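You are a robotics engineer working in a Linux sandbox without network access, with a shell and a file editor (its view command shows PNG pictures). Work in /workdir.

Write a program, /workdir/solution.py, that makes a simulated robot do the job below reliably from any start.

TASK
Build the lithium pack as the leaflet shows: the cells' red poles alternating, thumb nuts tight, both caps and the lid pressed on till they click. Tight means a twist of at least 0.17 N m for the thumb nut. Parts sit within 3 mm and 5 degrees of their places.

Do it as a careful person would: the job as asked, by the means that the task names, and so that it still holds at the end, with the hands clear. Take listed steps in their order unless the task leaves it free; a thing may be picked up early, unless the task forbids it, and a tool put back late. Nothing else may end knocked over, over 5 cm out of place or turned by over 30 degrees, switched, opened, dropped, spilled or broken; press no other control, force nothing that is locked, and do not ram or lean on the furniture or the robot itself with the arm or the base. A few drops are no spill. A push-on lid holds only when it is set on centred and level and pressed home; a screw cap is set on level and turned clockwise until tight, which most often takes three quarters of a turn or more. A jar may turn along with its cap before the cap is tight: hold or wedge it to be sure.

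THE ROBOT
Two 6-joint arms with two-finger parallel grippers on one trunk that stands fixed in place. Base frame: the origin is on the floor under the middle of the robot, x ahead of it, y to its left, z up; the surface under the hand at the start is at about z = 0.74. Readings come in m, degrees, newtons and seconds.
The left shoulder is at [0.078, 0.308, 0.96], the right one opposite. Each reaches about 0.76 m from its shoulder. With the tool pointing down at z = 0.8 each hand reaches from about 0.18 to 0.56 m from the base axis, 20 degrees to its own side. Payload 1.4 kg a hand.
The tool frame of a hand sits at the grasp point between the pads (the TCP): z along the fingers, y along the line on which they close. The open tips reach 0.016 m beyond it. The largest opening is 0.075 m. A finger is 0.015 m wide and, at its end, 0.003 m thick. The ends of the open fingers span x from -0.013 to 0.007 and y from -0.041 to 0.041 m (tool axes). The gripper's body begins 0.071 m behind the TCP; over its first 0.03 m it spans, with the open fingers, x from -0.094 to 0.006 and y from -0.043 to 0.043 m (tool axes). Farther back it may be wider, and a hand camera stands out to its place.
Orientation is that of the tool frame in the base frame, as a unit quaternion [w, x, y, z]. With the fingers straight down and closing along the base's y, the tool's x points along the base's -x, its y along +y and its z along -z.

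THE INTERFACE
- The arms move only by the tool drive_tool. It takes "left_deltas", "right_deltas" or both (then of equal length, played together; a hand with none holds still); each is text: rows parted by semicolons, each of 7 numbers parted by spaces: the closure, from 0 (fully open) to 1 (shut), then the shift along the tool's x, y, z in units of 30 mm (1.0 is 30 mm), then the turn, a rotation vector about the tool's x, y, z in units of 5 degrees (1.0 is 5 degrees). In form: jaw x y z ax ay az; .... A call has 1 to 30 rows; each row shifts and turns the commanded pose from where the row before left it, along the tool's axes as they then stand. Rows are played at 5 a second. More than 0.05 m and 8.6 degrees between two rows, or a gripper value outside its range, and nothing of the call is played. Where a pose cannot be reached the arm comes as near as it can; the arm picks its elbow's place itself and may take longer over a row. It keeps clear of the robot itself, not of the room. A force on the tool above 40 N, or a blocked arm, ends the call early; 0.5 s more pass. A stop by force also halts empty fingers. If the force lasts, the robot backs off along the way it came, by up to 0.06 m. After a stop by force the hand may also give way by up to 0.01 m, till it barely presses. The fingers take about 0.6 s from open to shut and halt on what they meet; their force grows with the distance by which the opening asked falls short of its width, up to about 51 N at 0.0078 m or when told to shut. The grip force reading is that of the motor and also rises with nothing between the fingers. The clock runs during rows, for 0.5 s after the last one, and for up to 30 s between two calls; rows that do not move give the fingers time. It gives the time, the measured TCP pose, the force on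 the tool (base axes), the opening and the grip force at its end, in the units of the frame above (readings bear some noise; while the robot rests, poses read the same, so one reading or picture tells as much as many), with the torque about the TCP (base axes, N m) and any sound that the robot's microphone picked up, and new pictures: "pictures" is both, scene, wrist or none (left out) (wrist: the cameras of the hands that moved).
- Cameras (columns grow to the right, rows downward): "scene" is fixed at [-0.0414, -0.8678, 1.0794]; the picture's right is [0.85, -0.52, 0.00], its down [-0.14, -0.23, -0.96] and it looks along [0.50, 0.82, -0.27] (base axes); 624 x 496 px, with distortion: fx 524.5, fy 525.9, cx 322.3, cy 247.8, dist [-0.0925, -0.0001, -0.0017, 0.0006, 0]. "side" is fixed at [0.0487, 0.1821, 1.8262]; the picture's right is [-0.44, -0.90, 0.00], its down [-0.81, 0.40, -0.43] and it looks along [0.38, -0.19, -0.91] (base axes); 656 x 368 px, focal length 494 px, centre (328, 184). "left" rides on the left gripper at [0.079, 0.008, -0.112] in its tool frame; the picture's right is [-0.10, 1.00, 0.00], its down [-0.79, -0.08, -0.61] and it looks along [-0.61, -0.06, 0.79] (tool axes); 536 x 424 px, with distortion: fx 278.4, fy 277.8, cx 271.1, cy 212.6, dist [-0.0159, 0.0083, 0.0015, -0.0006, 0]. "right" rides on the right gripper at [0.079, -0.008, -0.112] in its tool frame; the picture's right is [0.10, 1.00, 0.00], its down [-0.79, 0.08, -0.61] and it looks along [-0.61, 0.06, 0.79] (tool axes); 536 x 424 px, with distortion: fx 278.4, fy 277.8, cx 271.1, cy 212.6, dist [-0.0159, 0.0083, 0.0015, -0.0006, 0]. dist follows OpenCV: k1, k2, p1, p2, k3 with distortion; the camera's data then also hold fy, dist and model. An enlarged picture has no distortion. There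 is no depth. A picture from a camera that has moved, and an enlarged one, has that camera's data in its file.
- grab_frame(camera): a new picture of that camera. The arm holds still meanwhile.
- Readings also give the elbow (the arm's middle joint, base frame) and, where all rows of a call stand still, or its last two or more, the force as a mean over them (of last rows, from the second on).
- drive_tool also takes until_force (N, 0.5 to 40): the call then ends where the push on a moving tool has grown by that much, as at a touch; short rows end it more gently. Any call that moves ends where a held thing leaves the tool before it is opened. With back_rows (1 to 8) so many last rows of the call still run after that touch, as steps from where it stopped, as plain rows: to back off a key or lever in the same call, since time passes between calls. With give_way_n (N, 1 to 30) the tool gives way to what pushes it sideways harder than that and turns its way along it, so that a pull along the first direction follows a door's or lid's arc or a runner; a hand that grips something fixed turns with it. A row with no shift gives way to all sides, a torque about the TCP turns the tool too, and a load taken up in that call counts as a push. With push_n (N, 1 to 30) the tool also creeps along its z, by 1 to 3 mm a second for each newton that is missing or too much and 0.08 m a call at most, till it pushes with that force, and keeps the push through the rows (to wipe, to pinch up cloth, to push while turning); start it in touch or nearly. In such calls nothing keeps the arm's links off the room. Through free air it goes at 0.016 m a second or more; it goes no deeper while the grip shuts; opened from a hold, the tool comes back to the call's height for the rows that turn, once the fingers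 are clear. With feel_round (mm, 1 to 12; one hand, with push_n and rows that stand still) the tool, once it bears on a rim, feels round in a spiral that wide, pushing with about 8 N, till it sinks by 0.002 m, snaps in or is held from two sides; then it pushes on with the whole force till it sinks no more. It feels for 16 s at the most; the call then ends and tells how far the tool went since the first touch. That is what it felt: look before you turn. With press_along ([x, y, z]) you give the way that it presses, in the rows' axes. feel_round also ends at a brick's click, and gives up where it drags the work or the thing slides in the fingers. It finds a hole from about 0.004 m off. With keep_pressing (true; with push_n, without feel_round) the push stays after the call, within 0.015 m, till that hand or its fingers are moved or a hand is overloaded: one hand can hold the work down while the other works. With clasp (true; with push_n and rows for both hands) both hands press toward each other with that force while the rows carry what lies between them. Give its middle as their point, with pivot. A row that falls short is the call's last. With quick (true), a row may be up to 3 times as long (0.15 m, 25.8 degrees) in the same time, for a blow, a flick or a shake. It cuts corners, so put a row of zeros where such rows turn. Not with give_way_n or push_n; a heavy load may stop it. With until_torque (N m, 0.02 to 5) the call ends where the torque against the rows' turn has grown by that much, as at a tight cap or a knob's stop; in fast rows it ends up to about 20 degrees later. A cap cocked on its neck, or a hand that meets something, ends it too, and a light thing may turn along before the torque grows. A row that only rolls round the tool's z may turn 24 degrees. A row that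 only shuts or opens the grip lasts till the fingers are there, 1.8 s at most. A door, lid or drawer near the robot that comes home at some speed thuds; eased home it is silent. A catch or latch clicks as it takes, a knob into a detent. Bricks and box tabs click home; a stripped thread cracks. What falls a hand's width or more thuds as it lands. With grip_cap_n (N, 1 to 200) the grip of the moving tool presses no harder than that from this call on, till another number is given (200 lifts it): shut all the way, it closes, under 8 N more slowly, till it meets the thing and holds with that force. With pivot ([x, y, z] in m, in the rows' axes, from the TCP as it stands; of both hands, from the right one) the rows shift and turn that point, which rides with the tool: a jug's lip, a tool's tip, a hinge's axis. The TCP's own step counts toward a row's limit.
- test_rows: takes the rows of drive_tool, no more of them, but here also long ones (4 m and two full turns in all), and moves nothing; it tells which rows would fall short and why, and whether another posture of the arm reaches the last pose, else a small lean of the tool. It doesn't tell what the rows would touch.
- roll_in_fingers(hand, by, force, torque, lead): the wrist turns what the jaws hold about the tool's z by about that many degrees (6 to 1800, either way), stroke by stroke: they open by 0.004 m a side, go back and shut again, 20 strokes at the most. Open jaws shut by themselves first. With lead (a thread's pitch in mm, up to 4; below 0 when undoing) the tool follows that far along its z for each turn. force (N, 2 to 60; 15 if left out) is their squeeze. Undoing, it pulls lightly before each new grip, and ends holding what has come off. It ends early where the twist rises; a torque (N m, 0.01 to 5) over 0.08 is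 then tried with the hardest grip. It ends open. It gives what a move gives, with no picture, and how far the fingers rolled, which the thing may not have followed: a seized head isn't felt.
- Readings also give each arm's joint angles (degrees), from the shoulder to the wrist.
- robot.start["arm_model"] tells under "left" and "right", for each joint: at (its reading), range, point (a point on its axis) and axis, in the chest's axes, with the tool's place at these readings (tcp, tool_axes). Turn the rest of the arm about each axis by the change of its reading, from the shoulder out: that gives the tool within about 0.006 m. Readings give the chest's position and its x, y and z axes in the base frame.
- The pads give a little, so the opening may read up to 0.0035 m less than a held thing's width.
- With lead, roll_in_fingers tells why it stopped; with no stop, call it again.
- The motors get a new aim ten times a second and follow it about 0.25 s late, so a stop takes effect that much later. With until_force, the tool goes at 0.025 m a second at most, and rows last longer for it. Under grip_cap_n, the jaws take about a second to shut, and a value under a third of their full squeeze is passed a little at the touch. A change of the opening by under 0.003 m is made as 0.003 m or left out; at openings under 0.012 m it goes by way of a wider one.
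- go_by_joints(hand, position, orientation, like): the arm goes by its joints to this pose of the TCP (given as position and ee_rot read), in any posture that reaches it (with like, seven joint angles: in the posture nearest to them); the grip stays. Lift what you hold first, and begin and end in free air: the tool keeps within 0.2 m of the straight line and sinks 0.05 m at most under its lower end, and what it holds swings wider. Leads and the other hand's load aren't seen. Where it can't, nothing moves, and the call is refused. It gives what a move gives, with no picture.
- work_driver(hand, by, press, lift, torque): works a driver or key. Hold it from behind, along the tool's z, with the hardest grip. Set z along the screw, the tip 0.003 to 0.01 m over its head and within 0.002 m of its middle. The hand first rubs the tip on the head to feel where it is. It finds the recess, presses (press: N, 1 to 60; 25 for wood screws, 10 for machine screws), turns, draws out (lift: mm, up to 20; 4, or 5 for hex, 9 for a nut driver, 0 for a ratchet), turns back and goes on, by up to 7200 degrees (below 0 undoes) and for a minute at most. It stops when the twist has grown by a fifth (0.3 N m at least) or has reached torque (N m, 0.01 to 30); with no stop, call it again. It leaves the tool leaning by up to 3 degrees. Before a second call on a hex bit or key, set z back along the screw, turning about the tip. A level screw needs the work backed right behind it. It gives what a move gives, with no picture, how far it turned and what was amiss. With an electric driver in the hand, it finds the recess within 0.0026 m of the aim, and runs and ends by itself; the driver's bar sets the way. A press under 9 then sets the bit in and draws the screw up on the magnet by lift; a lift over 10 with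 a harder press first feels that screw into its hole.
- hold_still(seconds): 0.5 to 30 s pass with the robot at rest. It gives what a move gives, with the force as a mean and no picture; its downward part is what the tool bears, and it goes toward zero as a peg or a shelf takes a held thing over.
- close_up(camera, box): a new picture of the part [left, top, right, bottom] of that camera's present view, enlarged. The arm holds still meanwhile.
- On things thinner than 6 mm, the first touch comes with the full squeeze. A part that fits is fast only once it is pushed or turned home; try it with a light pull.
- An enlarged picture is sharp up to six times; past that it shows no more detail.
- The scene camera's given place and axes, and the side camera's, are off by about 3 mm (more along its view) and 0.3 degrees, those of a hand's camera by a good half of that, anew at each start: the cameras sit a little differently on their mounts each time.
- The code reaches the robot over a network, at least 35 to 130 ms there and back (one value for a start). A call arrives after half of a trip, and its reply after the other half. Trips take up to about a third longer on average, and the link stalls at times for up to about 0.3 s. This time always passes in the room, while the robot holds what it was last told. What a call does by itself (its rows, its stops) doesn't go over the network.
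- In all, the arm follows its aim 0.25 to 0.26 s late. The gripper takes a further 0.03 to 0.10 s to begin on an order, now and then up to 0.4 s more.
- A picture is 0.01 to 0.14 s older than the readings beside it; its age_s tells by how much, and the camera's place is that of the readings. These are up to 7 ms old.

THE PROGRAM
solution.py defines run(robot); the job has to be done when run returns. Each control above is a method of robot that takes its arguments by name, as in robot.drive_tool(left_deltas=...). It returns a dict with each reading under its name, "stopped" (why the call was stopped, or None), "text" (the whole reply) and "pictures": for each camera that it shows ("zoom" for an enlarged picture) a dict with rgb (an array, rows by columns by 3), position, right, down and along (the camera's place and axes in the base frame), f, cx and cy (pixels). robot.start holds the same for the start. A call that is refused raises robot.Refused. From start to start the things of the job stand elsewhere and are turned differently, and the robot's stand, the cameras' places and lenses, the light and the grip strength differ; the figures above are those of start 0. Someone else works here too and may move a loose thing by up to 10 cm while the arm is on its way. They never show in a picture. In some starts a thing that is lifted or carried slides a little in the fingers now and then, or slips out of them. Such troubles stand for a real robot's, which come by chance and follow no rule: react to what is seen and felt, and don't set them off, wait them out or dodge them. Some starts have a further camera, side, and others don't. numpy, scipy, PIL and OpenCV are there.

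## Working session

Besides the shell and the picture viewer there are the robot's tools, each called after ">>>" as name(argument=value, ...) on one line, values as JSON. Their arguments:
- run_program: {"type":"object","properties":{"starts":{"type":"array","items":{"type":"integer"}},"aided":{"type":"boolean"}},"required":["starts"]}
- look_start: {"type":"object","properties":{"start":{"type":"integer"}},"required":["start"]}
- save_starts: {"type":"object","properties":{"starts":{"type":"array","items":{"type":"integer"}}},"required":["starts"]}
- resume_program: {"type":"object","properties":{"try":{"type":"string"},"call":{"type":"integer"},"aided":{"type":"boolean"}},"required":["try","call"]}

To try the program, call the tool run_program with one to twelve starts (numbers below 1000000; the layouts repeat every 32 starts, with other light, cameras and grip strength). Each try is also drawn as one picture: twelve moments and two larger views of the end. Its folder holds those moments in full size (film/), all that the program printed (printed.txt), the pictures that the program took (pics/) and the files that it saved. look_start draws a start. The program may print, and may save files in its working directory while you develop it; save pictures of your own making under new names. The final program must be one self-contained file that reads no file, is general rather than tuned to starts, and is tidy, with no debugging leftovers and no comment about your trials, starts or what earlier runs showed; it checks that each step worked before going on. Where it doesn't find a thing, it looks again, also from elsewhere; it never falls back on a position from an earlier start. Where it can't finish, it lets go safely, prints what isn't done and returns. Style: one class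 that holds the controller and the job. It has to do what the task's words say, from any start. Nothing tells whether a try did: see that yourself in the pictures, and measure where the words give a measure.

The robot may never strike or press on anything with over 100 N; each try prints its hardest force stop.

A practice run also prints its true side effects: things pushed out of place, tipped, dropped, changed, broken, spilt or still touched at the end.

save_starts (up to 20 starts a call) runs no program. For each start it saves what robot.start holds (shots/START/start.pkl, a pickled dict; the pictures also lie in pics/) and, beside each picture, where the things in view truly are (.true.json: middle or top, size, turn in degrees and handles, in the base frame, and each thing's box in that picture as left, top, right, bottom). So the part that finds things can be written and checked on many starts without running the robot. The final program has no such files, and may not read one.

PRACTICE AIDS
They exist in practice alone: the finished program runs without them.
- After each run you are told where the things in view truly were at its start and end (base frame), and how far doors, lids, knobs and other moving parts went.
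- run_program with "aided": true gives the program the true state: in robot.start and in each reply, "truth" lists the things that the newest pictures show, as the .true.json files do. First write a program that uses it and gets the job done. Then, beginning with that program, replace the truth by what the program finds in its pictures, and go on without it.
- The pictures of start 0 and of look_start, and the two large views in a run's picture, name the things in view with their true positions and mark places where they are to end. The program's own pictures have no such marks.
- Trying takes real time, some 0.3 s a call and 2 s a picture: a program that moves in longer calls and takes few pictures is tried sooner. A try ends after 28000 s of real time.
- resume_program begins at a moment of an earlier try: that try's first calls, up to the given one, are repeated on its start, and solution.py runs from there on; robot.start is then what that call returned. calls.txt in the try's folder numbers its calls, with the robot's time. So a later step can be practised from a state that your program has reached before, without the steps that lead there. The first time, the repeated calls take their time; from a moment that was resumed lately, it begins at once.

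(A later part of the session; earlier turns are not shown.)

```bash
cd /workdir && cat src/60_class.py
```

```text
# ---------------------------------------------------------------- the controller and the job

ON_TABLE = scatter(0, 0, 0.25, 0.1, 0.1, 0)
OFFSETS, PLAY, SAG, STAND, MOUNT = (slice(k, k + 6) for k in range(0, 30, 6))
ARM_ERRORS = np.r_[np.array([0.3, 0.5, 0.35, 4, 1.3, 3.2, 0.06, 0.08, 0.05, 0.08, 0.08, 0.1, 0, 0.02, 0.05, 0.08, 0.17, 0]) * DEG,
                   np.sqrt(np.diag(scatter(20, 6, 4, 0.17, 0.55, 0.28))), np.sqrt(np.diag(scatter(1.3, 1.3, 2.2, 0.2, 0.2, 0.2)))]
USUAL_SAG, USUAL_STAND = np.array([[0, 0.08, 0.07, 0.7, 1.06, 0], [0, 0, 0, 0, -0.88, 0]]) * DEG
BACKLASH = np.array([0.12, 0, 0, 0, 0.05, 0.02]) * DEG
# Viewpoints of the left hand (x, y, z, yaw, outward tilt); the right hand's are mirrored.
VIEWPOINTS = [(0.25, 0.10, 1.00, -10, -8), (0.33, 0.11, 1.00, -20, 14), (0.34, 0.27, 0.98, -100, 0), (0.38, 0.38, 1.00, 10, 16),
              (0.33, 0.27, 0.98, 80, 0), (0.25, 0.42, 1.00, 25, -8)]
PARKED = (0.20, 0.50, 1.00, 50, 0)
WIDEST, LIFT, RELAY = 0.075, 0.012, 5
by_cost = attrgetter("cost")


class PackBuilder:
    def __init__(self, robot):
        self.robot = robot
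        self.shapes = {kind: assemble(solids) for kind, solids in SOLIDS.items()}
        self.skins = {kind: skin(solids) for kind, solids in SOLIDS.items()}
        self.hands = [self.new_hand(name, number) for number, name in enumerate(("left", "right"))]
        kinds = [kind for kind, count in STOCK.items() for _ in range(count)]
        self.things = [Record(name=f"{kind} {k}", kind=kind, parent=None, pose=np.eye(4), known=False, misses=0,
                              columns=slice(60 + 6 * k, 66 + 6 * k)) for k, kind in enumerate(kinds)]
        self.case, self.rack = self.things[:2]
        self.body = Record(name="body", kind="body", parent=None, pose=np.eye(4))
        self.covariance = np.zeros((60 + 6 * len(kinds),) * 2)
        self.seats = [Record(name=f"{kind} at ({x}, {y})", kind=kind, pose=planar(x * MM, y * MM, z * MM, yaw * DEG), part=None, done=False)
                      for kind, x, y, z, yaw in LEAFLET]
        self.table, self.dice = None, np.random.default_rng(0)
        self.doubt_arms()

    def new_hand(self, name, number):
        start = self.robot.start
        points = np.array(start["arm_model"][name]["point"]) + start["chest position"]
        hand = Record(name=name, side=1 - 2 * number, base=np.r_[points[0, :2], points[1, 2]], parent=None, held=None,
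                      columns=slice(30 * number, 30 * number + 30), errors=np.zeros(30), lash=np.zeros(6), trim=np.zeros(6), weight=0.0,
                      aim=self.reading(start, name), opening=start[name + "_opening"], jaw=0.0, white=None)
        hand.mount = inv(hand.aim) @ self.picture_pose(start["pictures"][name])
        hand.joints = hand.wanted = joints_for(hand.base, hand.aim)
        return hand

    @staticmethod
    def reading(reply, name):
        return rigid(reply[name + "_position"], Rotation.from_quat(np.roll(reply[name + "_ee_rot"], -1)).as_rotvec())

    @staticmethod
    def picture_pose(picture):
        axes = np.c_[picture["right"], picture["down"], picture["along"]]
        return rigid(picture["position"], Rotation.from_matrix(axes).as_rotvec())

    def of_kind(self, kind):
        return [thing for thing in self.things if thing.kind == kind]

    # ------------------------------------------------------------ the filter

    def doubt_arms(self):
        """Starts the arms' errors afresh: large in each joint, but small at the tool in a usual pose."""
        self.covariance[:] = 0
        for hand in self.hands:
            hand.errors[:] = 0
            hand.errors[SAG], hand.errors[STAND] = USUAL_SAG, USUAL_STAND
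            self.covariance[hand.columns, hand.columns] = np.diag(ARM_ERRORS**2)
            now, hand.joints = hand.joints, joints_for(hand.base, rigid(hand.base + [0.32, 0, -0.1]) @ DOWN)
            self.refresh(hand)
            rows = (adjoint(inv(hand.pose)) @ hand.jacobian)[:3]
            shared = self.covariance @ rows.T
            self.covariance -= shared @ solve(rows @ shared + np.eye(3) * (2 * MM)**2, shared.T)
            self.joints_now(hand, now)

    def loads(self, hand, joints):
        """The torques on the joints from the arm itself, and from what the hand bears."""
        frames = chain(hand.base, joints)
        middle = apply(hand.held.pose, np.array([[0, 0, 0.05]])) if hand.held else np.zeros((1, 3))
        return own_torques(frames), torques(frames, apply(frames[..., 6, :, :], middle)[..., 0, :], hand.weight)

    def bend(self, hand, joints):
        """By how much the true joint angles exceed their readings."""
        return hand.errors[OFFSETS] + hand.errors[PLAY] + hand.lash + hand.errors[SAG] * sum(self.loads(hand, joints))

    @staticmethod
    def stand(hand):
        return rigid(hand.base) @ motion(hand.errors[STAND]) @ rigid(-hand.base)

    def refresh(self, hand):
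        """Works out the true tool and camera poses, and how they depend on the arm's errors."""
        frames = self.stand(hand) @ chain(hand.base, hand.joints + self.bend(hand, hand.joints))
        hand.pose, hand.camera = frames[6], frames[6] @ hand.mount @ motion(hand.errors[MOUNT])
        axes = (frames[:6, :3, :3] @ AXES[..., None])[..., 0]
        screws = np.c_[np.cross(frames[:6, :3, 3], axes), axes].T
        hand.jacobian = np.zeros((6, len(self.covariance)))
        hand.jacobian[:, hand.columns][:, :24] = np.c_[screws, screws, screws * sum(self.loads(hand, hand.joints)),
                                                       adjoint(rigid(hand.base))]

    def joints_now(self, hand, joints):
        """Takes in new joint readings; the play in the joints is the less known the more they moved."""
        moved = abs(joints - hand.joints)
        kept = np.exp(-moved.sum() / 0.6 - moved / (1.0 * DEG))
        columns = np.arange(len(self.covariance))[hand.columns][PLAY]
        hand.errors[PLAY] *= kept
        self.covariance[columns] *= kept[:, None]
        self.covariance[:, columns] *= kept
        self.covariance[columns, columns] += (1 - kept**2) * ARM_ERRORS[PLAY]**2
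        hand.lash = np.clip(hand.lash + hand.joints - joints, -BACKLASH, BACKLASH)
        hand.joints = joints
        self.refresh(hand)

    def world(self, thing):
        return self.world(thing.parent) @ thing.pose if thing.parent else thing.pose

    def jacobian(self, thing):
        """How a thing's place in the world depends on the filter's state."""
        if hasattr(thing, "jacobian"):
            return thing.jacobian
        rows = self.jacobian(thing.parent).copy() if thing.parent else np.zeros((6, len(self.covariance)))
        if thing.columns:
            rows[:, thing.columns] = adjoint(self.world(thing))
        return rows

    def attach(self, thing, parent, pose, spread):
        """Gives a thing a new parent (the table, a hand, the rack or the case) and pose on it."""
        thing.parent, thing.pose, thing.known, thing.misses = parent, pose, True, 0
        self.covariance[thing.columns] = self.covariance[:, thing.columns] = 0
        self.loosen(thing, spread)

    def hand_over(self, thing, parent, ideal, kept, spread, frame=np.eye(4)):
        """Passes a thing to a new parent.  Seen at a frame on it, only the kept parts of its offset from an ideal pose remain."""
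        place = self.world(thing) @ frame
        offset = twist(inv((self.world(parent) if parent else np.eye(4)) @ ideal @ frame) @ place) * kept
        change = np.eye(len(self.covariance))
        change[thing.columns] = (adjoint(frame) @ np.diag(kept) @ adjoint(inv(place))
                                 @ (self.jacobian(thing) - (self.jacobian(parent) if parent else 0)))
        self.covariance = change @ self.covariance @ change.T
        thing.parent, thing.pose = parent, ideal @ frame @ motion(offset) @ inv(frame)
        self.loosen(thing, adjoint(frame) @ spread @ adjoint(frame).T)

    def loosen(self, thing, spread):
        free = np.r_[np.ones(5), thing.kind not in ROUND]
        self.covariance[thing.columns, thing.columns] += spread * np.outer(free, free)

    def foresee(self, hand, thing):
        """A thing's pose in the camera, with its dependence on the state."""
        rows = self.jacobian(thing) - hand.jacobian
        rows[:, hand.columns][:, MOUNT] -= adjoint(hand.camera)
        return inv(hand.camera) @ self.world(thing), adjoint(inv(self.world(thing))) @ rows

    def correct(self, rows, fit):
        """Updates the whole state by one thing's fit."""
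        shared = self.covariance @ rows.T
        gain = shared @ inv(np.eye(6) + fit.information @ rows @ shared)
        change = gain @ fit.pull
        self.covariance -= gain @ fit.information @ shared.T
        self.covariance = (self.covariance + self.covariance.T) / 2
        for thing in self.things:
            thing.pose = thing.pose @ motion(change[thing.columns])
        for hand in self.hands:
            hand.errors += change[hand.columns]
            self.refresh(hand)

    # ------------------------------------------------------------ seeing

    def take_picture(self, hand, box=None):
        if box is None:
            picture = self.robot.grab_frame(camera=hand.name)["pictures"][hand.name]
        else:
            picture = self.robot.close_up(camera=hand.name, box=[int(v) for v in box])["pictures"]["zoom"]
        return self.develop(hand, picture)

    def develop(self, hand, picture):
        rgb, lens = picture["rgb"], np.array([picture["f"], picture.get("fy", picture["f"]), picture["cx"] - 0.5, picture["cy"] - 0.5])
        if "dist" in picture:
            matrix = np.array([[lens[0], 0, lens[2]], [0, lens[1], lens[3]], [0, 0, 1]])
            rgb = cv2.undistort(rgb, matrix, np.array(picture["dist"], float))
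        return Record(hand=hand, lens=lens, rgb=rgb.astype(np.float32), raw=rgb, opening=hand.opening, seen=[],
                      whole=(np.zeros(2, int), np.array(rgb.shape[1::-1])),
                      joints=joints_for(hand.base, self.picture_pose(picture) @ inv(hand.mount)))

    def prepare(self, view):
        """Sorts a picture's colours and masks out the gripper."""
        hand = view.hand
        self.joints_now(hand, view.joints)
        view.shades = shades(view.raw, hand.white)
        view.gripper = assemble(gripper_solids(view.opening))
        items = [(view.gripper, inv(hand.camera) @ hand.pose)] + self.items(view, [hand.held] if hand.held else [])
        view.blocked = self.widen(render(view.lens, view.whole, items).owner == 0, 3 + view.lens[0] / 280)

    @staticmethod
    def widen(mask, pixels):
        return cv2.dilate(mask.astype(np.uint8), np.ones((2 * int(pixels) + 1,) * 2, np.uint8)) > 0

    def items(self, view, things):
        return [(self.shapes[thing.kind], inv(view.hand.camera) @ self.world(thing)) for thing in things]

    def others(self, thing=None):
        """The known things but for this one and what rides on it."""
        return [t for t in self.things if t.known and t is not thing and (thing is None or t.parent is not thing)]

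    def riders(self, thing):
        return [t for t in self.things if t.parent is thing]

    def surface(self, thing, company):
        """The skin of a thing together with that of others, in its axes."""
        parts = [self.skins[thing.kind]]
        for other in company:
            points, pose = self.skins[other.kind], inv(self.world(thing)) @ self.world(other)
            parts.append(np.c_[apply(pose, points[:, :3]), points[:, 3:6] @ pose[:3, :3].T, points[:, 6:]])
        return np.vstack(parts)

    def marks(self, view, thing, pose, reach):
        """The outline of a thing at a pose, as far as nothing hides it."""
        if thing.kind == "fingers":
            shape, around, blocked = view.gripper, [], np.zeros_like(view.blocked)
            blocked[int(view.lens[3]) + 25:] = True
        else:
            shape, blocked = self.shapes[thing.kind], view.blocked
            around = [(self.shapes[t.kind], pose @ t.pose) for t in self.riders(thing)] + self.items(view, self.others(thing) + [self.body])
        pixels = project(view.lens, apply(pose, shape.corners))
        low, high = np.clip([pixels.min(0) - 7 - reach, pixels.max(0) + 8 + reach], 1, view.whole[1] - 1).astype(int)
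        if (high - low).min() < 12:
            return None
        scene = render(view.lens, (low, high), [(shape, pose)] + around, 2 if view.lens[0] < 500 else 1)
        marks = outline(view, shape, pose, scene, blocked, reach)
        marks.pose = pose
        return marks if marks.sharp.sum() >= 6 else None

    def align(self, view, thing, guess, spread, step, reach):
        """Fits a thing's edges to the picture, starting a small motion away from its guessed pose."""
        marks, size = None, np.diag([1, 1, 1] + [0.7 * norm(np.ptp(self.shapes.get(thing.kind, view.gripper).corners, axis=0))] * 3)
        for reach in [r for r in (16, 10, 6) if r < 1.3 * reach] + [4, 3]:
            pose = guess @ motion(step)
            if marks is None or norm(size @ twist(inv(marks.pose) @ pose)) * view.lens[0] > 2.5 * pose[2, 3] or reach == 4 < marks.reach / 2:
                marks = self.marks(view, thing, pose, reach)
                if marks is None:
                    return None
                marks.reach = reach
            target, found = find_edges(view, marks, pose, reach)
            for _ in range(3):
                pose = guess @ motion(step)
                seen = apply(pose, marks.points)
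                error = target - (project(view.lens, seen) * marks.normals).sum(1)
                slope = marks.normals * view.lens[:2] / seen[:, 2:]
                slope = np.c_[slope, -(slope * seen[:, :2]).sum(1) / seen[:, 2]] @ pose[:3, :3]
                slope = np.c_[slope, np.cross(marks.points, slope)]
                weight = found / (1 + (error * 5 / reach)**2) / (reach / 6)**2 * min(1, 16 / max(found.sum(), 1))
                information = slope.T @ (slope * weight[:, None])
                pull = information @ step + slope.T @ (weight * error)
                step = spread @ solve(np.eye(6) + information @ spread, pull)
        blur = inv(np.eye(6) + information @ scatter(0.1, 0.1, 0.15, 0.15, 0.15, 0.1))
        close = found & (abs(error) < 0.9 + 0.2 * MM * view.lens[0] / seen[:, 2])
        return Record(pose=guess @ motion(step), information=blur @ information, pull=blur @ pull,
                      count=marks.sharp.sum(), quality=close[marks.sharp].mean())

    def hidden(self, view, thing, in_front):
        """The pixels that the gripper and the other things take up (all of them, or just those before the thing)."""
        others = self.others(thing) + [self.body]
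        first = [thing] + self.riders(thing) if in_front else []
        scene = render(view.lens, view.whole, self.items(view, first + others), 0.5)
        taken = self.widen(scene.owner >= len(first), 1).repeat(2, 0).repeat(2, 1)
        return view.blocked | taken[:view.whole[1][1], :view.whole[1][0]]

    def track(self, view, thing):
        """Looks for a known thing where it should be, then round about.  True if seen, None if out of view."""
        guess, rows = self.foresee(view.hand, thing)
        spread, points = rows @ self.covariance @ rows.T, self.surface(thing, self.riders(thing))
        _, covered, whole = agreement(view, points, guess, view.blocked)
        if covered < 0.15 * whole or covered < 60 or guess[2, 3] > 0.7:
            return None
        slack = (scatter(5, 5, 5, 5, 5, 5) if thing.parent in self.hands else
                 scatter(2, 2, 3, 2, 2, 3) if thing.parent else scatter(7, 7, 0, 0, 0, 7))
        slack[5, 5] *= thing.kind not in ROUND
        rim = norm(points[:, :2], axis=1).max()
        for added in (0 * slack, slack):
            wide, step = 3 * spread + 0.015 * slack + added, np.zeros(6)
            reach = 2 * np.sqrt(np.diag(wide) @ np.repeat([1, rim**2], 3) / 2) * view.lens[0] / guess[2, 3]
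            if reach > 12:
                hidden = self.hidden(view, thing, True)
                step = best_step(lambda steps: agreement(view, points, guess @ motion(steps), hidden)[0], wide)
            fit = self.align(view, thing, guess, wide, step, min(reach, 9))
            if fit is None or fit.count < 10:
                return None
            if fit.quality > (0.55 if added.any() else 0.45):
                surprise = solve(np.eye(6) + fit.information @ spread, fit.pull)
                if surprise @ spread @ surprise > 30:
                    self.loosen(thing, slack)
                self.correct(rows, fit)
                thing.misses = 0
                view.seen.append(thing)
                return True
        _, covered, whole = agreement(view, points, guess, self.hidden(view, thing, True))
        return False if covered > 0.5 * whole and guess[2, 3] < 0.5 else None

    def register(self, view):
        """Where the camera's place is in doubt, finds it roughly by all that stands on the table."""
        sights = [(agreement(view, self.skins[t.kind], self.foresee(view.hand, t)[0], view.blocked)[1], t)
                  for t in self.others() if t.parent not in self.hands]
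        sights = [t for covered, t in sorted(sights, key=lambda sight: -sight[0]) if covered > 50]
        if len(sights) > 1:
            guess, rows = self.foresee(view.hand, sights[0])
            spread, points = rows @ self.covariance @ rows.T, self.surface(sights[0], sights[1:])
            if np.trace(spread[:3, :3]) > (5 * MM)**2:
                step = best_step(lambda steps: agreement(view, points, guess @ motion(steps), view.blocked)[0], 2 * spread, 700)
                information = inv(scatter(4, 4, 4, 1.5, 1.5, 1.5))
                self.correct(rows, Record(information=information, pull=information @ step))

    def track_fingers(self, view):
        """The open fingers show how the camera sits on the hand."""
        fingers = Record(name="fingers", kind="fingers", parent=view.hand, pose=np.eye(4), columns=None)
        guess, rows = self.foresee(view.hand, fingers)
        fit = self.align(view, fingers, guess, 3 * rows @ self.covariance @ rows.T, np.zeros(6), 9)
        if fit and fit.quality > 0.5:
            blur = inv(np.eye(6) + fit.information @ scatter(0.8, 0.8, 0.8, 1, 1, 1))
            self.correct(rows, Record(information=blur @ fit.information, pull=blur @ fit.pull))

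    def discover(self, view, thing, farthest):
        """Searches the picture's unexplained part for a thing whose place is not known."""
        paint, sign, radius = SIGNS[thing.kind]
        sign, pitch = np.array(sign) * MM, max(4, radius / 5) * MM
        spots = np.stack(np.meshgrid(np.arange(0.13, farthest, pitch), np.arange(-0.72, 0.72, pitch), TABLE + sign[2]), -1)[:, :, 0]
        hidden, points = self.hidden(view, thing, False), self.surface(thing, self.riders(thing))
        seen = apply(inv(view.hand.camera), spots)
        shade, inside = pick(np.where(hidden, -1, view.shades), project(view.lens, seen))
        near = np.any([norm(spots[..., :2] - hand.base[:2], axis=2) < 0.71 for hand in self.hands], 0) & (norm(seen, axis=2) < 0.62)
        likeness = LIKENESS[shade, PAINTS.index(paint)] * (inside & (shade >= 0) & near)
        patch = np.subtract(*(cv2.GaussianBlur(likeness, (0, 0), radius * MM / pitch * k) for k in (0.5, 1.6)))
        peaks = np.argwhere((patch > 0.15) & (patch == cv2.dilate(patch, np.ones((7, 7)))))
        roam, last = scatter(radius / 2, radius / 2, 0, 0, 0, 0 if thing.kind in ROUND else 120), thing.pose
        for row, column in sorted(peaks, key=lambda peak: -patch[tuple(peak)])[:6]:
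            origin = inv(view.hand.camera) @ rigid(spots[row, column])
            step = best_step(lambda steps: agreement(view, points, origin @ motion(steps) @ rigid(-sign), hidden)[0], roam, 900)
            guess = origin @ motion(step) @ rigid(-sign)
            if thing in (self.case, self.rack) and np.cos(heading(view.hand.camera @ guess) - heading(last)) < 0:
                guess = guess @ planar(0, 0, 0, np.pi)
            merit, covered, whole = agreement(view, points, guess, hidden)
            if covered < 0.6 * whole or merit < 0.15 * covered:
                continue
            self.attach(thing, None, view.hand.camera @ guess, scatter(15, 15, 0, 0, 0, 15) + ON_TABLE)
            if thing is self.case:
                self.face_case([view])
            guess, rows = self.foresee(view.hand, thing)
            fit = self.align(view, thing, guess, rows @ self.covariance @ rows.T, np.zeros(6), 9)
            thing.known = bool(fit and fit.count >= 20 and fit.quality > 0.6 and self.stands_free(view, thing, fit))
            if thing.known:
                self.correct(rows, fit)
                for rider in self.riders(thing):
                    rider.known = True
                view.seen.append(thing)
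                return True
        thing.pose = last
        return False

    def stands_free(self, view, thing, fit):
        """A small part has bare table round it, which its drawing on the leaflet has not."""
        if thing.kind not in SMALL:
            return True
        ring = apply(fit.pose @ planar(0, 0, 0, np.arange(40) * 9 * DEG), np.array([[0.016, 0, 0], [0.022, 0, 0]]))
        shade, inside = pick(np.where(self.hidden(view, None, False), -1, view.shades), project(view.lens, ring))
        shade = shade[inside & (shade >= 0)]
        grounds = [0] if self.world(thing)[0, 3] > 0.53 else [0, PAINTS.index("white")]
        return fit.quality > 0.75 and len(shade) > 15 and LIKENESS[shade][:, grounds].max(1).mean() > 0.65

    def study(self, view, things=None, farthest=0.82):
        """Follows the known things in a picture and searches it for the missing ones."""
        self.prepare(view)
        self.register(view)
        for thing in things or self.things[::-1]:
            if thing.known and self.track(view, thing) is False and not any(rider in view.seen for rider in self.riders(thing)):
                thing.misses += 1
                thing.known = thing.misses < 2 or thing.parent is not None
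        for kind in STOCK:
            for thing in self.of_kind(kind):
                if not thing.known and not thing.parent and not self.discover(view, thing, farthest):
                    break
        return view

    def look(self, hand, things=None):
        return self.study(self.take_picture(hand), things)

    def face_case(self, views):
        """Turns the case's model so that its marks lie where the pictures show them; True if they tell."""
        marks = self.skins["case"][self.skins["case"][:, 7] == PAINTS.index("red")]
        votes = np.zeros(2)
        for view in views:
            self.prepare(view)
            both = inv(view.hand.camera) @ self.case.pose @ planar(0, 0, 0, np.array([0, np.pi]))
            votes += agreement(view, marks, both, self.hidden(view, self.case, True))[0]
        if votes[1] > votes[0] + 15:
            self.case.pose = self.case.pose @ planar(0, 0, 0, np.pi)
            self.covariance[self.case.columns] *= np.tile([-1, -1, 1], 2)[:, None]
            self.covariance[:, self.case.columns] *= np.tile([-1, -1, 1], 2)
        return abs(votes[0] - votes[1]) > 60

    def map_table(self, views):
        """The usable table top: from its near edge, where it gets bright, as far as things stand on it."""
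        ahead = np.arange(0.12, 0.4, 0.002)
        spots = np.stack(np.meshgrid(ahead, np.linspace(-0.35, 0.35, 71), TABLE), -1)[:, :, 0]
        sums = np.zeros((2, len(ahead)))
        for view in views:
            self.prepare(view)
            light = (view.raw[..., 1] / view.hand.white[1]) * ~self.hidden(view, None, False)
            light, inside = pick(light, project(view.lens, apply(inv(view.hand.camera), spots)))
            sums += (np.minimum(light, 0.8) * inside).sum(0), (inside & (light > 0)).sum(0)
        light = np.where(sums[1] > 3, sums[0] / (sums[1] + 1e-9), 0.4)
        edge, sideways = ahead[6 + (light[6:] - light[:-6]).argmax()], [self.world(thing)[1, 3] for thing in self.others()]
        self.table = np.array([[max(edge + 0.01, 0.175), min(sideways)], [edge + 0.38, max(sideways)]])

    def survey(self):
        """Pictures the table from both hands, learns the arms' errors and finds all parts."""
        views = []
        for hand in self.hands:
            self.park(hand)
        for hand in self.hands:
            for viewpoint in VIEWPOINTS:
                self.travel(hand, self.viewpoint(hand, *viewpoint))
                views.append(self.take_picture(hand))
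            self.park(hand)
        self.make_out(views)
        return views

    def make_out(self, views):
        now = [hand.joints for hand in self.hands]
        for hand in self.hands:
            pixels = np.vstack([view.raw[:170:4, ::4].reshape(-1, 3) for view in views if view.hand is hand]).astype(float)
            pixels = pixels[pixels[:, 0] > pixels[:, 2]]
            hand.white = np.median(pixels[pixels.sum(1) > np.percentile(pixels.sum(1), 55)], 0)
        for x, spacer in zip((-0.055, 0, 0.055), self.of_kind("spacer")):
            spacer.parent, spacer.pose = self.rack, rigid((x, 0, 0.008))
        for _ in range(2):
            self.doubt_arms()
            for thing in self.things:
                thing.known &= thing.kind not in SMALL
                self.loosen(thing, scatter(0.5, 1, 0.3, 0.3, 0.7, 0.5) if thing.parent else scatter(8, 8, 0, 0, 0, 4) + ON_TABLE)
            for view in views:
                self.prepare(view)
                self.track_fingers(view)
                self.study(view, farthest=0.56)
        for view in views:
            self.study(view)
        if self.case.known:
            self.face_case(views)
        self.map_table(views)
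        for hand, joints in zip(self.hands, now):
            self.joints_now(hand, joints)
```

```bash
cd /workdir && cat src/70_motion.py src/75_plan.py
```

```text
    # ------------------------------------------------------------ moving

    @staticmethod
    def viewpoint(hand, x, y, z, yaw, tilt):
        return planar(x, y * hand.side, z, yaw * DEG * hand.side) @ rigid(turn=-tilt * DEG * Y) @ DOWN

    def reach(self, hand, poses):
        """The joint readings at which the tool truly has these poses."""
        joints = joints_for(hand.base, inv(self.stand(hand)) @ poses)
        return joints - self.bend(hand, joints - hand.errors[OFFSETS])

    def tool_at(self, hand, joints):
        return self.stand(hand) @ chain(hand.base, joints + self.bend(hand, joints))[..., 6, :, :]

    def note(self, hand, reply):
        hand.opening = reply[hand.name + "_opening"]
        self.joints_now(hand, joints_for(hand.base, self.reading(reply, hand.name)))
        return reply

    def drive(self, hand, steps, **options):
        """Plays small motions of the commanded pose as rows."""
        units = np.repeat([30 * MM, 5 * DEG], 3)
        for first in range(0, len(steps), 30):
            rows = ";".join(" ".join(f"{v:.5f}" for v in [hand.jaw, *(step / units)]) for step in steps[first:first + 30])
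            reply = self.note(hand, self.robot.drive_tool(**{hand.name + "_deltas": rows}, **options))
            if reply["stopped"]:
                hand.aim, hand.wanted, hand.trim = self.reading(reply, hand.name), hand.joints, np.zeros(6)
                if options:
                    break
                raise RuntimeError(reply["stopped"])
            for step in steps[first:first + 30]:
                hand.aim = hand.aim @ motion(step)
        return reply

    def give_in(self, hand):
        """Works out the commanded pose anew from where the hand is and what it bears."""
        hand.wanted, hand.trim = hand.joints, np.zeros(6)
        hand.aim = chain(hand.base, hand.joints - self.loads(hand, hand.joints)[1] / STIFFNESS)[6]

    def follow(self, hand, path, pace=0.04, **options):
        """Moves through joint angles, aiming off by what the load and friction hold the soft joints back."""
        path = np.atleast_2d(path)
        aims = np.clip(path + hand.trim - self.loads(hand, path)[1] / STIFFNESS, *(LIMITS + [[-3 * DEG], [3 * DEG]] * SOFT_ENDS))
        fine = self.between(np.vstack([joints_for(hand.base, hand.aim), aims]), 2 * DEG)
        poses = chain(hand.base, fine)[:, 6]
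        turns = Rotation.from_matrix((inv(poses[:-1]) @ poses[1:])[:, :3, :3]).magnitude()
        rows = np.r_[0, np.cumsum(np.maximum(norm(np.diff(poses[:, :3, 3], axis=0), axis=1) / pace, turns / (8.2 * DEG)) + 1e-9)]
        share = np.linspace(0, 1, int(1.25 * rows[-1]) + 2)[1:]
        share -= 0.24 * np.sin(2 * np.pi * share) / (2 * np.pi)
        poses = chain(hand.base, np.stack([np.interp(share * rows[-1], rows, column) for column in fine.T], 1))[:, 6]
        hand.wanted = path[-1]
        return self.drive(hand, [twist(step) for step in inv(np.r_[[hand.aim], poses[:-1]]) @ poses], **options)

    @staticmethod
    def between(corners, gap):
        """A line through joint angles, filled in."""
        return np.vstack([corners[:1]] + [np.linspace(a, b, int(abs(b - a).max() / gap) + 2)[1:] for a, b in zip(corners, corners[1:])])

    def clearance(self, tools, balls, skip=(), extra=()):
        """The least gap round balls that ride on the tool, at each of its poses."""
        points = apply(tools, balls[:, :3])
        gaps = points[..., 2] - TABLE
        low, high = points.min((0, 1)) - 0.06, points.max((0, 1)) + 0.06
        for thing in self.others() + [self.body, *extra]:
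            for dx, dy, z0, z1, x, y in BOXES[thing.kind] * (thing not in skip and thing.parent not in self.hands):
                pose, half = self.world(thing) @ rigid(np.array([x, y, (z0 + z1) / 2]) * MM), np.array([dx, dy, z1 - z0]) * MM / 2
                extent = abs(pose[:3, :3]) @ half
                if (pose[:3, 3] + extent > low).all() and (pose[:3, 3] - extent < high).all():
                    out = abs((points - pose[:3, 3]) @ pose[:3, :3]) - half
                    gaps = np.minimum(gaps, norm(np.maximum(out, 0), axis=-1) + np.minimum(out.max(-1), 0))
        return (gaps - balls[:, 3]).min(-1)

    def route(self, hand, goal):
        """A clear way to the goal's joint angles: straight if it can be, else over or round things."""
        ends, dice = np.array([hand.wanted, goal]), np.random.default_rng(0)
        balls, tools = hand_balls(hand.opening), self.tool_at(hand, ends)
        if hand.held:
            balls = np.vstack([balls, np.pad(apply(hand.held.pose, box_points(BOXES[hand.held.kind])), ((0, 0), (0, 1)))])
        room = self.clearance(tools, balls)
        inward = (hand.base - tools[:, :3, 3]) * [1, 1, 0]
        inward /= norm(inward, axis=1)[:, None]
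        detours = [up * Z + back * inward for up, back in sorted(product((0, 0.02, 0.04, 0.07, 0.1, 0.14, 0.19), (0, 0.05, 0.1)), key=sum)]
        detours += [dice.normal(0.06 * Z, 0.05, (2, 3)) for _ in range(40)]
        best = (-np.inf, None)
        for detour in detours:
            vias = np.clip(self.reach(hand, rigid(detour) @ tools), *(LIMITS + [[3 * DEG], [-3 * DEG]]))
            path = self.between([ends[0], *vias, ends[1]], 2.5 * DEG)
            poses = self.tool_at(hand, path)
            away = norm(poses[:, None, :3, 3] - tools[:, :3, 3], axis=2)
            spare = (self.clearance(poses, balls) - np.minimum(0.018, (room - 0.003 + 0.12 * away).min(1))).min()
            if spare > 0:
                return path
            best = max(best, (spare, path), key=lambda option: option[0])
        if best[0] < -0.008:
            raise RuntimeError(f"no clear way for the {hand.name} hand")
        return best[1]

    def travel(self, hand, pose):
        """Goes through free air, where the arm also shows how far off the reckoned command is."""
        path = self.route(hand, np.clip(self.reach(hand, pose), *(LIMITS + [[DEG], [-DEG]])))
        hand.trim = np.zeros(6)
        self.follow(hand, path, 0.03 if hand.held else 0.045)
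        drift = twist(inv(chain(hand.base, hand.wanted)[6]) @ chain(hand.base, hand.joints)[6])
        if not hand.held:
            hand.aim = hand.aim @ motion(drift * (1 if norm(drift[:3]) > 0.007 else 0.25))
            hand.wanted = hand.joints

    def glide(self, hand, pose, pace=0.012):
        """Goes straight to a pose."""
        start = self.tool_at(hand, hand.wanted)
        shares = np.linspace(0, 1, int(norm((pose - start)[:3, 3]) / 0.008) + 2)[1:]
        path = np.clip(self.reach(hand, blend(start, pose, shares)), *LIMITS)
        return self.follow(hand, path, pace)

    @staticmethod
    def near(hand, pose, slack, point):
        """Whether a frame on the tool lies within slack of where it would with the tool at a pose."""
        shift, turn = (hand.pose @ point - pose @ point)[:3, 3], twist(inv(pose) @ hand.pose)[3:]
        return norm(shift[:2]) < slack and abs(shift[2]) < slack + MM and norm(turn) < 0.6 * DEG + slack / 0.15

    def settle(self, hand, pose, slack, point=np.eye(4)):
        """Nudges the tool towards a pose until it is near."""
        for _ in range(5):
            if self.near(hand, pose, slack, point):
                return
            hand.trim = np.clip(hand.trim + 0.7 * (hand.wanted - hand.joints), -2.5 * DEG, 2.5 * DEG)
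            self.glide(hand, pose)

    def bear(self, hand, weight):
        """Stays in place while the hand takes up a weight, or presses down with a negative one."""
        hand.weight = weight
        return self.follow(hand, hand.wanted, 0.01)

    def set_jaws(self, hand, opening):
        hand.jaw = float(np.clip(1 - opening / WIDEST, 0, 1))
        return self.drive(hand, np.zeros((1, 6)))

    def park(self, hand):
        pose = self.viewpoint(hand, *PARKED)
        if norm(hand.pose[:3, 3] - pose[:3, 3]) > 0.03:
            self.travel(hand, pose)

    def employ(self, hand):
        """Gets the other hand out of this one's way."""
        self.park(self.hands[hand is self.hands[0]])

    # ------------------------------------------------------------ planning

    def ease(self, hand, kind, poses, seated=False):
        """The cost of each turn and grasp on a kind at each pose; infinite where the arm cannot lift it there."""
        grip = GRIPS[kind]
        tools = poses[..., None, None, :, :] @ grip.turns[:, None] @ grip.poses
        outward = (tools[..., :3, 3] - hand.base) * [1, 1, 0]
        outward *= (4 + grip.weight / 2) * MM / norm(outward, axis=-1, keepdims=True)
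        joints = [self.reach(hand, rigid(outward + up * Z) @ tools) for up in (0, grip.rise if seated else grip.bite + LIFT)]
        spare = np.minimum(*map(leeway, joints))
        if kind == "nut" and seated:
            for turn in (-45, 45):
                spare = np.minimum(spare, leeway(self.reach(hand, rigid(outward) @ tools @ rigid(turn=turn * DEG * Z)))) * (grip.tilts == 0)
        costs = grip.costs + (grip.tilts / (20 if seated else 30))**(4 if seated else 2) + 2 * np.maximum(0, 1 - spare / (12 * DEG))
        return np.where(spare > 2 * DEG, costs, np.inf)

    def options(self, hand, thing, pose, seated=False, wide=False, skip=(), extra=()):
        """Like ease, for one pose, and with what stands round it."""
        grip, costs = GRIPS[thing.kind], self.ease(hand, thing.kind, pose, seated)
        for width in set(grip.widths):
            turn, grasp = np.nonzero(np.isfinite(costs) & (grip.widths == width))
            if len(turn):
                gaps, sight = (self.clearance(pose @ grip.turns[turn] @ grip.poses[grasp], balls, (thing, *skip), extra)
                               for balls in (hand_balls(WIDEST if wide else width + 2 * grip.gap), SIGHT))
                costs[turn, grasp] += np.where(gaps > (0 if seated else 2 * MM), 3 * np.maximum(0, 1 - gaps / 0.008) + 8 * (sight < 0), np.inf)
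        return costs

    def takes(self, thing, skip=()):
        """Each hand's costs of taking a thing, with the least skew that brings it into reach."""
        grip = GRIPS[thing.kind]
        if thing.parent in self.hands:
            return [np.where((hand is thing.parent) & (np.arange(len(grip.grasps)) == thing.grasp), 0, np.inf)[None] for hand in self.hands], np.eye(4)
        found = []
        for skew in grip.skews if thing.parent is None else grip.skews[:1]:
            costs = [self.options(hand, thing, self.world(thing) @ skew, thing.parent is self.case, len(found) > 0, skip) for hand in self.hands]
            found.append((np.min(costs) + 20 * norm(twist(skew)[3:] * [2, 2, 1]), costs, skew))
            if np.isfinite(found[0][0]):
                break
        return min(found, key=lambda option: option[0])[1:]

    def goal(self, seat):
        """A seat's pose in the case; small parts go where the cells' studs really are."""
        if seat.kind not in SMALL:
            return seat.pose
        studs = np.vstack([apply(other.part.pose, STUDS) for other in self.seats if other.kind == "cell"])
        holes = apply(seat.pose, np.outer((-0.025, 0.025) if seat.kind == "bar" else (0,), X))
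        studs = studs[norm(holes[:, None] - studs, axis=2).argmin(1)]
        x, y, _ = studs[-1] - studs[0]
        return planar(*studs.mean(0)[:2], seat.pose[2, 3], np.arctan2(y, x))

    @staticmethod
    def transfer(hand, thing, takes, puts, spot=None, skew=np.eye(4)):
        """The cheapest way of carrying a thing in one grasp, from the costs of taking and of putting it."""
        grip, costs = GRIPS[thing.kind], takes.min(0) + puts.min(0)
        grasp = costs.argmin()
        take, put = (grip.turns[end[:, grasp].argmin()] @ grip.poses[grasp] for end in (takes, puts))
        return Record(cost=costs[grasp], hand=hand, thing=thing, spot=spot, skew=skew, grasp=grasp, take=take, put=put)

    def on_table(self, kind, poses):
        extent = abs(poses[..., :2, :2]) @ footprint(kind)
        return ((poses[..., :2, 3] - extent > self.table[0]) & (poses[..., :2, 3] + extent < self.table[1])).all(-1)

    def relay(self, thing, onward=None, keep_off=()):
        """A transfer to a free spot on the table from which the thing can be taken on (at the onward costs, by hand)."""
        grip, dice, start = GRIPS[thing.kind], self.dice, self.world(thing)
        spots = planar(*dice.uniform(*self.table, (20000, 2)).T, TABLE, dice.uniform(-np.pi, np.pi, 20000))
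        spots = spots[self.on_table(thing.kind, spots)]
        for other in self.others(thing):
            spots = spots[apart(thing.kind, spots, other.kind, self.world(other)) > (0.05 if other is self.case else 0.022)]
        for kind, pose, margin in keep_off:
            spots = spots[apart(thing.kind, spots, kind, pose) > margin]
        spots = spots[:20000 // len(grip.turns) // len(grip.grasps)]
        onward = onward or [np.zeros((1, len(grip.grasps)))] * 2
        takes, skew = self.takes(thing)
        if np.isinf(takes).all():
            return Record(cost=np.inf)
        easy = [self.ease(hand, thing.kind, spots).min(1) for hand in self.hands]
        first, second = (np.min([(there + costs.min(0)).min(1) for there, costs in zip(easy, ends)], 0) for ends in (takes, onward))
        costs, moves = first + second + 8 * norm(spots[:, :3, 3] - start[:3, 3], axis=1), []
        for k in costs.argsort()[:min(12, np.isfinite(costs).sum())]:
            there = [self.options(hand, thing, spots[k]) for hand in self.hands]
            moves.append(min((self.transfer(hand, thing, *ends, spots[k], skew) for hand, *ends in zip(self.hands, takes, there)), key=by_cost))
            moves[-1].cost += RELAY + min((a.min(0) + b.min(0)).min() for a, b in zip(there, onward)) + costs[k] - first[k] - second[k]
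        return min(moves, key=by_cost, default=Record(cost=np.inf))

    def loose(self, kind=None):
        return [t for t in self.others() if t.kind in GRIPS and t is not self.case and kind in (None, t.kind)
                and not any(seat.part is t and seat.done for seat in self.seats)]

    def plan(self, seat):
        """The next transfer towards filling a seat: straight to it, by way of the table, or of a thing that is in the way."""
        parts = [seat.part] if seat.part else self.loose(seat.kind)
        if not parts:
            return None
        puts = [self.options(hand, parts[0], self.case.pose @ self.goal(seat), True) for hand in self.hands]
        moves = [self.transfer(hand, part, self.options(hand, part, self.world(part), part.parent is self.case), put)
                 for part in parts for hand, put in zip(self.hands, puts)]
        if min(map(by_cost, moves)) > RELAY + 5:
            moves += [self.relay(part, puts) for part in parts]
        for part, other in product(parts, self.loose()):
            if np.isinf(min(map(by_cost, moves))) and other.parent is None and other is not part and np.isfinite(self.takes(part, [other])[0]).any():
                start = self.world(part)
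                inward = min((hand.base * [1, 1, 0] - start[:3, 3] * [1, 1, 0] for hand in self.hands), key=norm)
                moves.append(self.relay(other, keep_off=[(part.kind, rigid(share * inward) @ start, 0.08) for share in (0, 0.15, 0.3)]))
        best = min(moves, key=by_cost)
        return best if np.isfinite(best.cost) else None

    def convenience(self, poses):
        """What it costs to build the pack with the case at each of these poses."""
        total, radii, left = 0, np.arange(0.15, 0.72, 0.0075), self.hands[0]
        for kind in dict.fromkeys(seat.kind for seat in self.seats if not seat.done):
            seats, yaws = [seat for seat in self.seats if seat.kind == kind], np.arange(0, 360 / len(GRIPS[kind].turns), 7.5) * DEG
            grid = planar(left.base[0] + radii[:, None], left.base[1], TABLE + seats[0].pose[2, 3], yaws + 0 * radii[:, None])
            table = np.minimum(self.ease(left, kind, grid, True).min((2, 3)), 100)
            far = [np.mean([np.isinf(self.ease(hand, kind, self.world(part))).all() for part in self.loose(kind)] or [0]) for hand in self.hands]
            for seat in seats:
                goals, costs = poses @ seat.pose, []
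                for hand, share in zip(self.hands, far):
                    x, y = (goals[:, :2, 3] - hand.base[:2]).T
                    rows = np.minimum(np.searchsorted(radii, np.hypot(x, y) + 0.003), len(radii) - 1)
                    columns = (heading(goals) - np.arctan2(y, x)) // (7.5 * DEG) + [[0], [1]]
                    costs.append(table[rows, columns.astype(int) % len(yaws)].max(0) + RELAY * share)
                total += np.min(costs, 0) * (not seat.done)
        return total

    def plan_case(self):
        """A slide of the case to where the hands reach all its seats, with what stands in its way; None if it may stay."""
        start, shares = self.case.pose, np.linspace(0, 1, 9)
        steps = np.array(list(product(np.arange(-14, 5) * 0.015, np.arange(-20, 21) * 0.015, np.arange(-12, 13) * 7.5 * DEG)))
        poses = planar(*(start[:2, 3] + steps[:, :2]).T, start[2, 3], heading(start) + steps[:, 2])
        fitting = self.on_table("case", poses) & steps.any(1)
        steps, poses = steps[fitting], poses[fitting]
        stay, *costs = self.convenience(np.r_[[start], poses])
        costs = np.array(costs) + 2 * RELAY + 60 * norm(steps[:, :2], axis=1) + 6 * abs(steps[:, 2])
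        ways = np.array([start[0, 3], start[1, 3], heading(start)]) + steps[:, None] * shares[:, None]
        ways = planar(ways[..., 0], ways[..., 1], start[2, 3], ways[..., 2])
        standing = [thing for thing in self.others(self.case) if thing.parent is None]
        gaps = np.array([apart("case", ways, thing.kind, thing.pose) for thing in standing])
        blocking = (gaps[..., 1:] < np.minimum(0.015, gaps[..., :1] - MM)).any(2) | (gaps[..., -1] < np.minimum(0.025, gaps[..., 0] - MM))
        costs += np.array([{"rack": 1000, "lid": 2 * RELAY}.get(thing.kind, RELAY) for thing in standing]) @ blocking
        takes = [self.options(hand, self.case, start) for hand in self.hands]
        for k in costs.argsort()[:min(200, (costs < stay).sum())]:
            along = [take + self.ease(hand, "case", ways[k]).max(0) for hand, take in zip(self.hands, takes)]
            move = min((self.transfer(hand, self.case, both, both, ways[k]) for hand, both in zip(self.hands, along)), key=by_cost)
            if np.isfinite(move.cost):
                move.blockers = [thing for thing, blocks in zip(standing, blocking[:, k]) if blocks]
                return move
        return None
```

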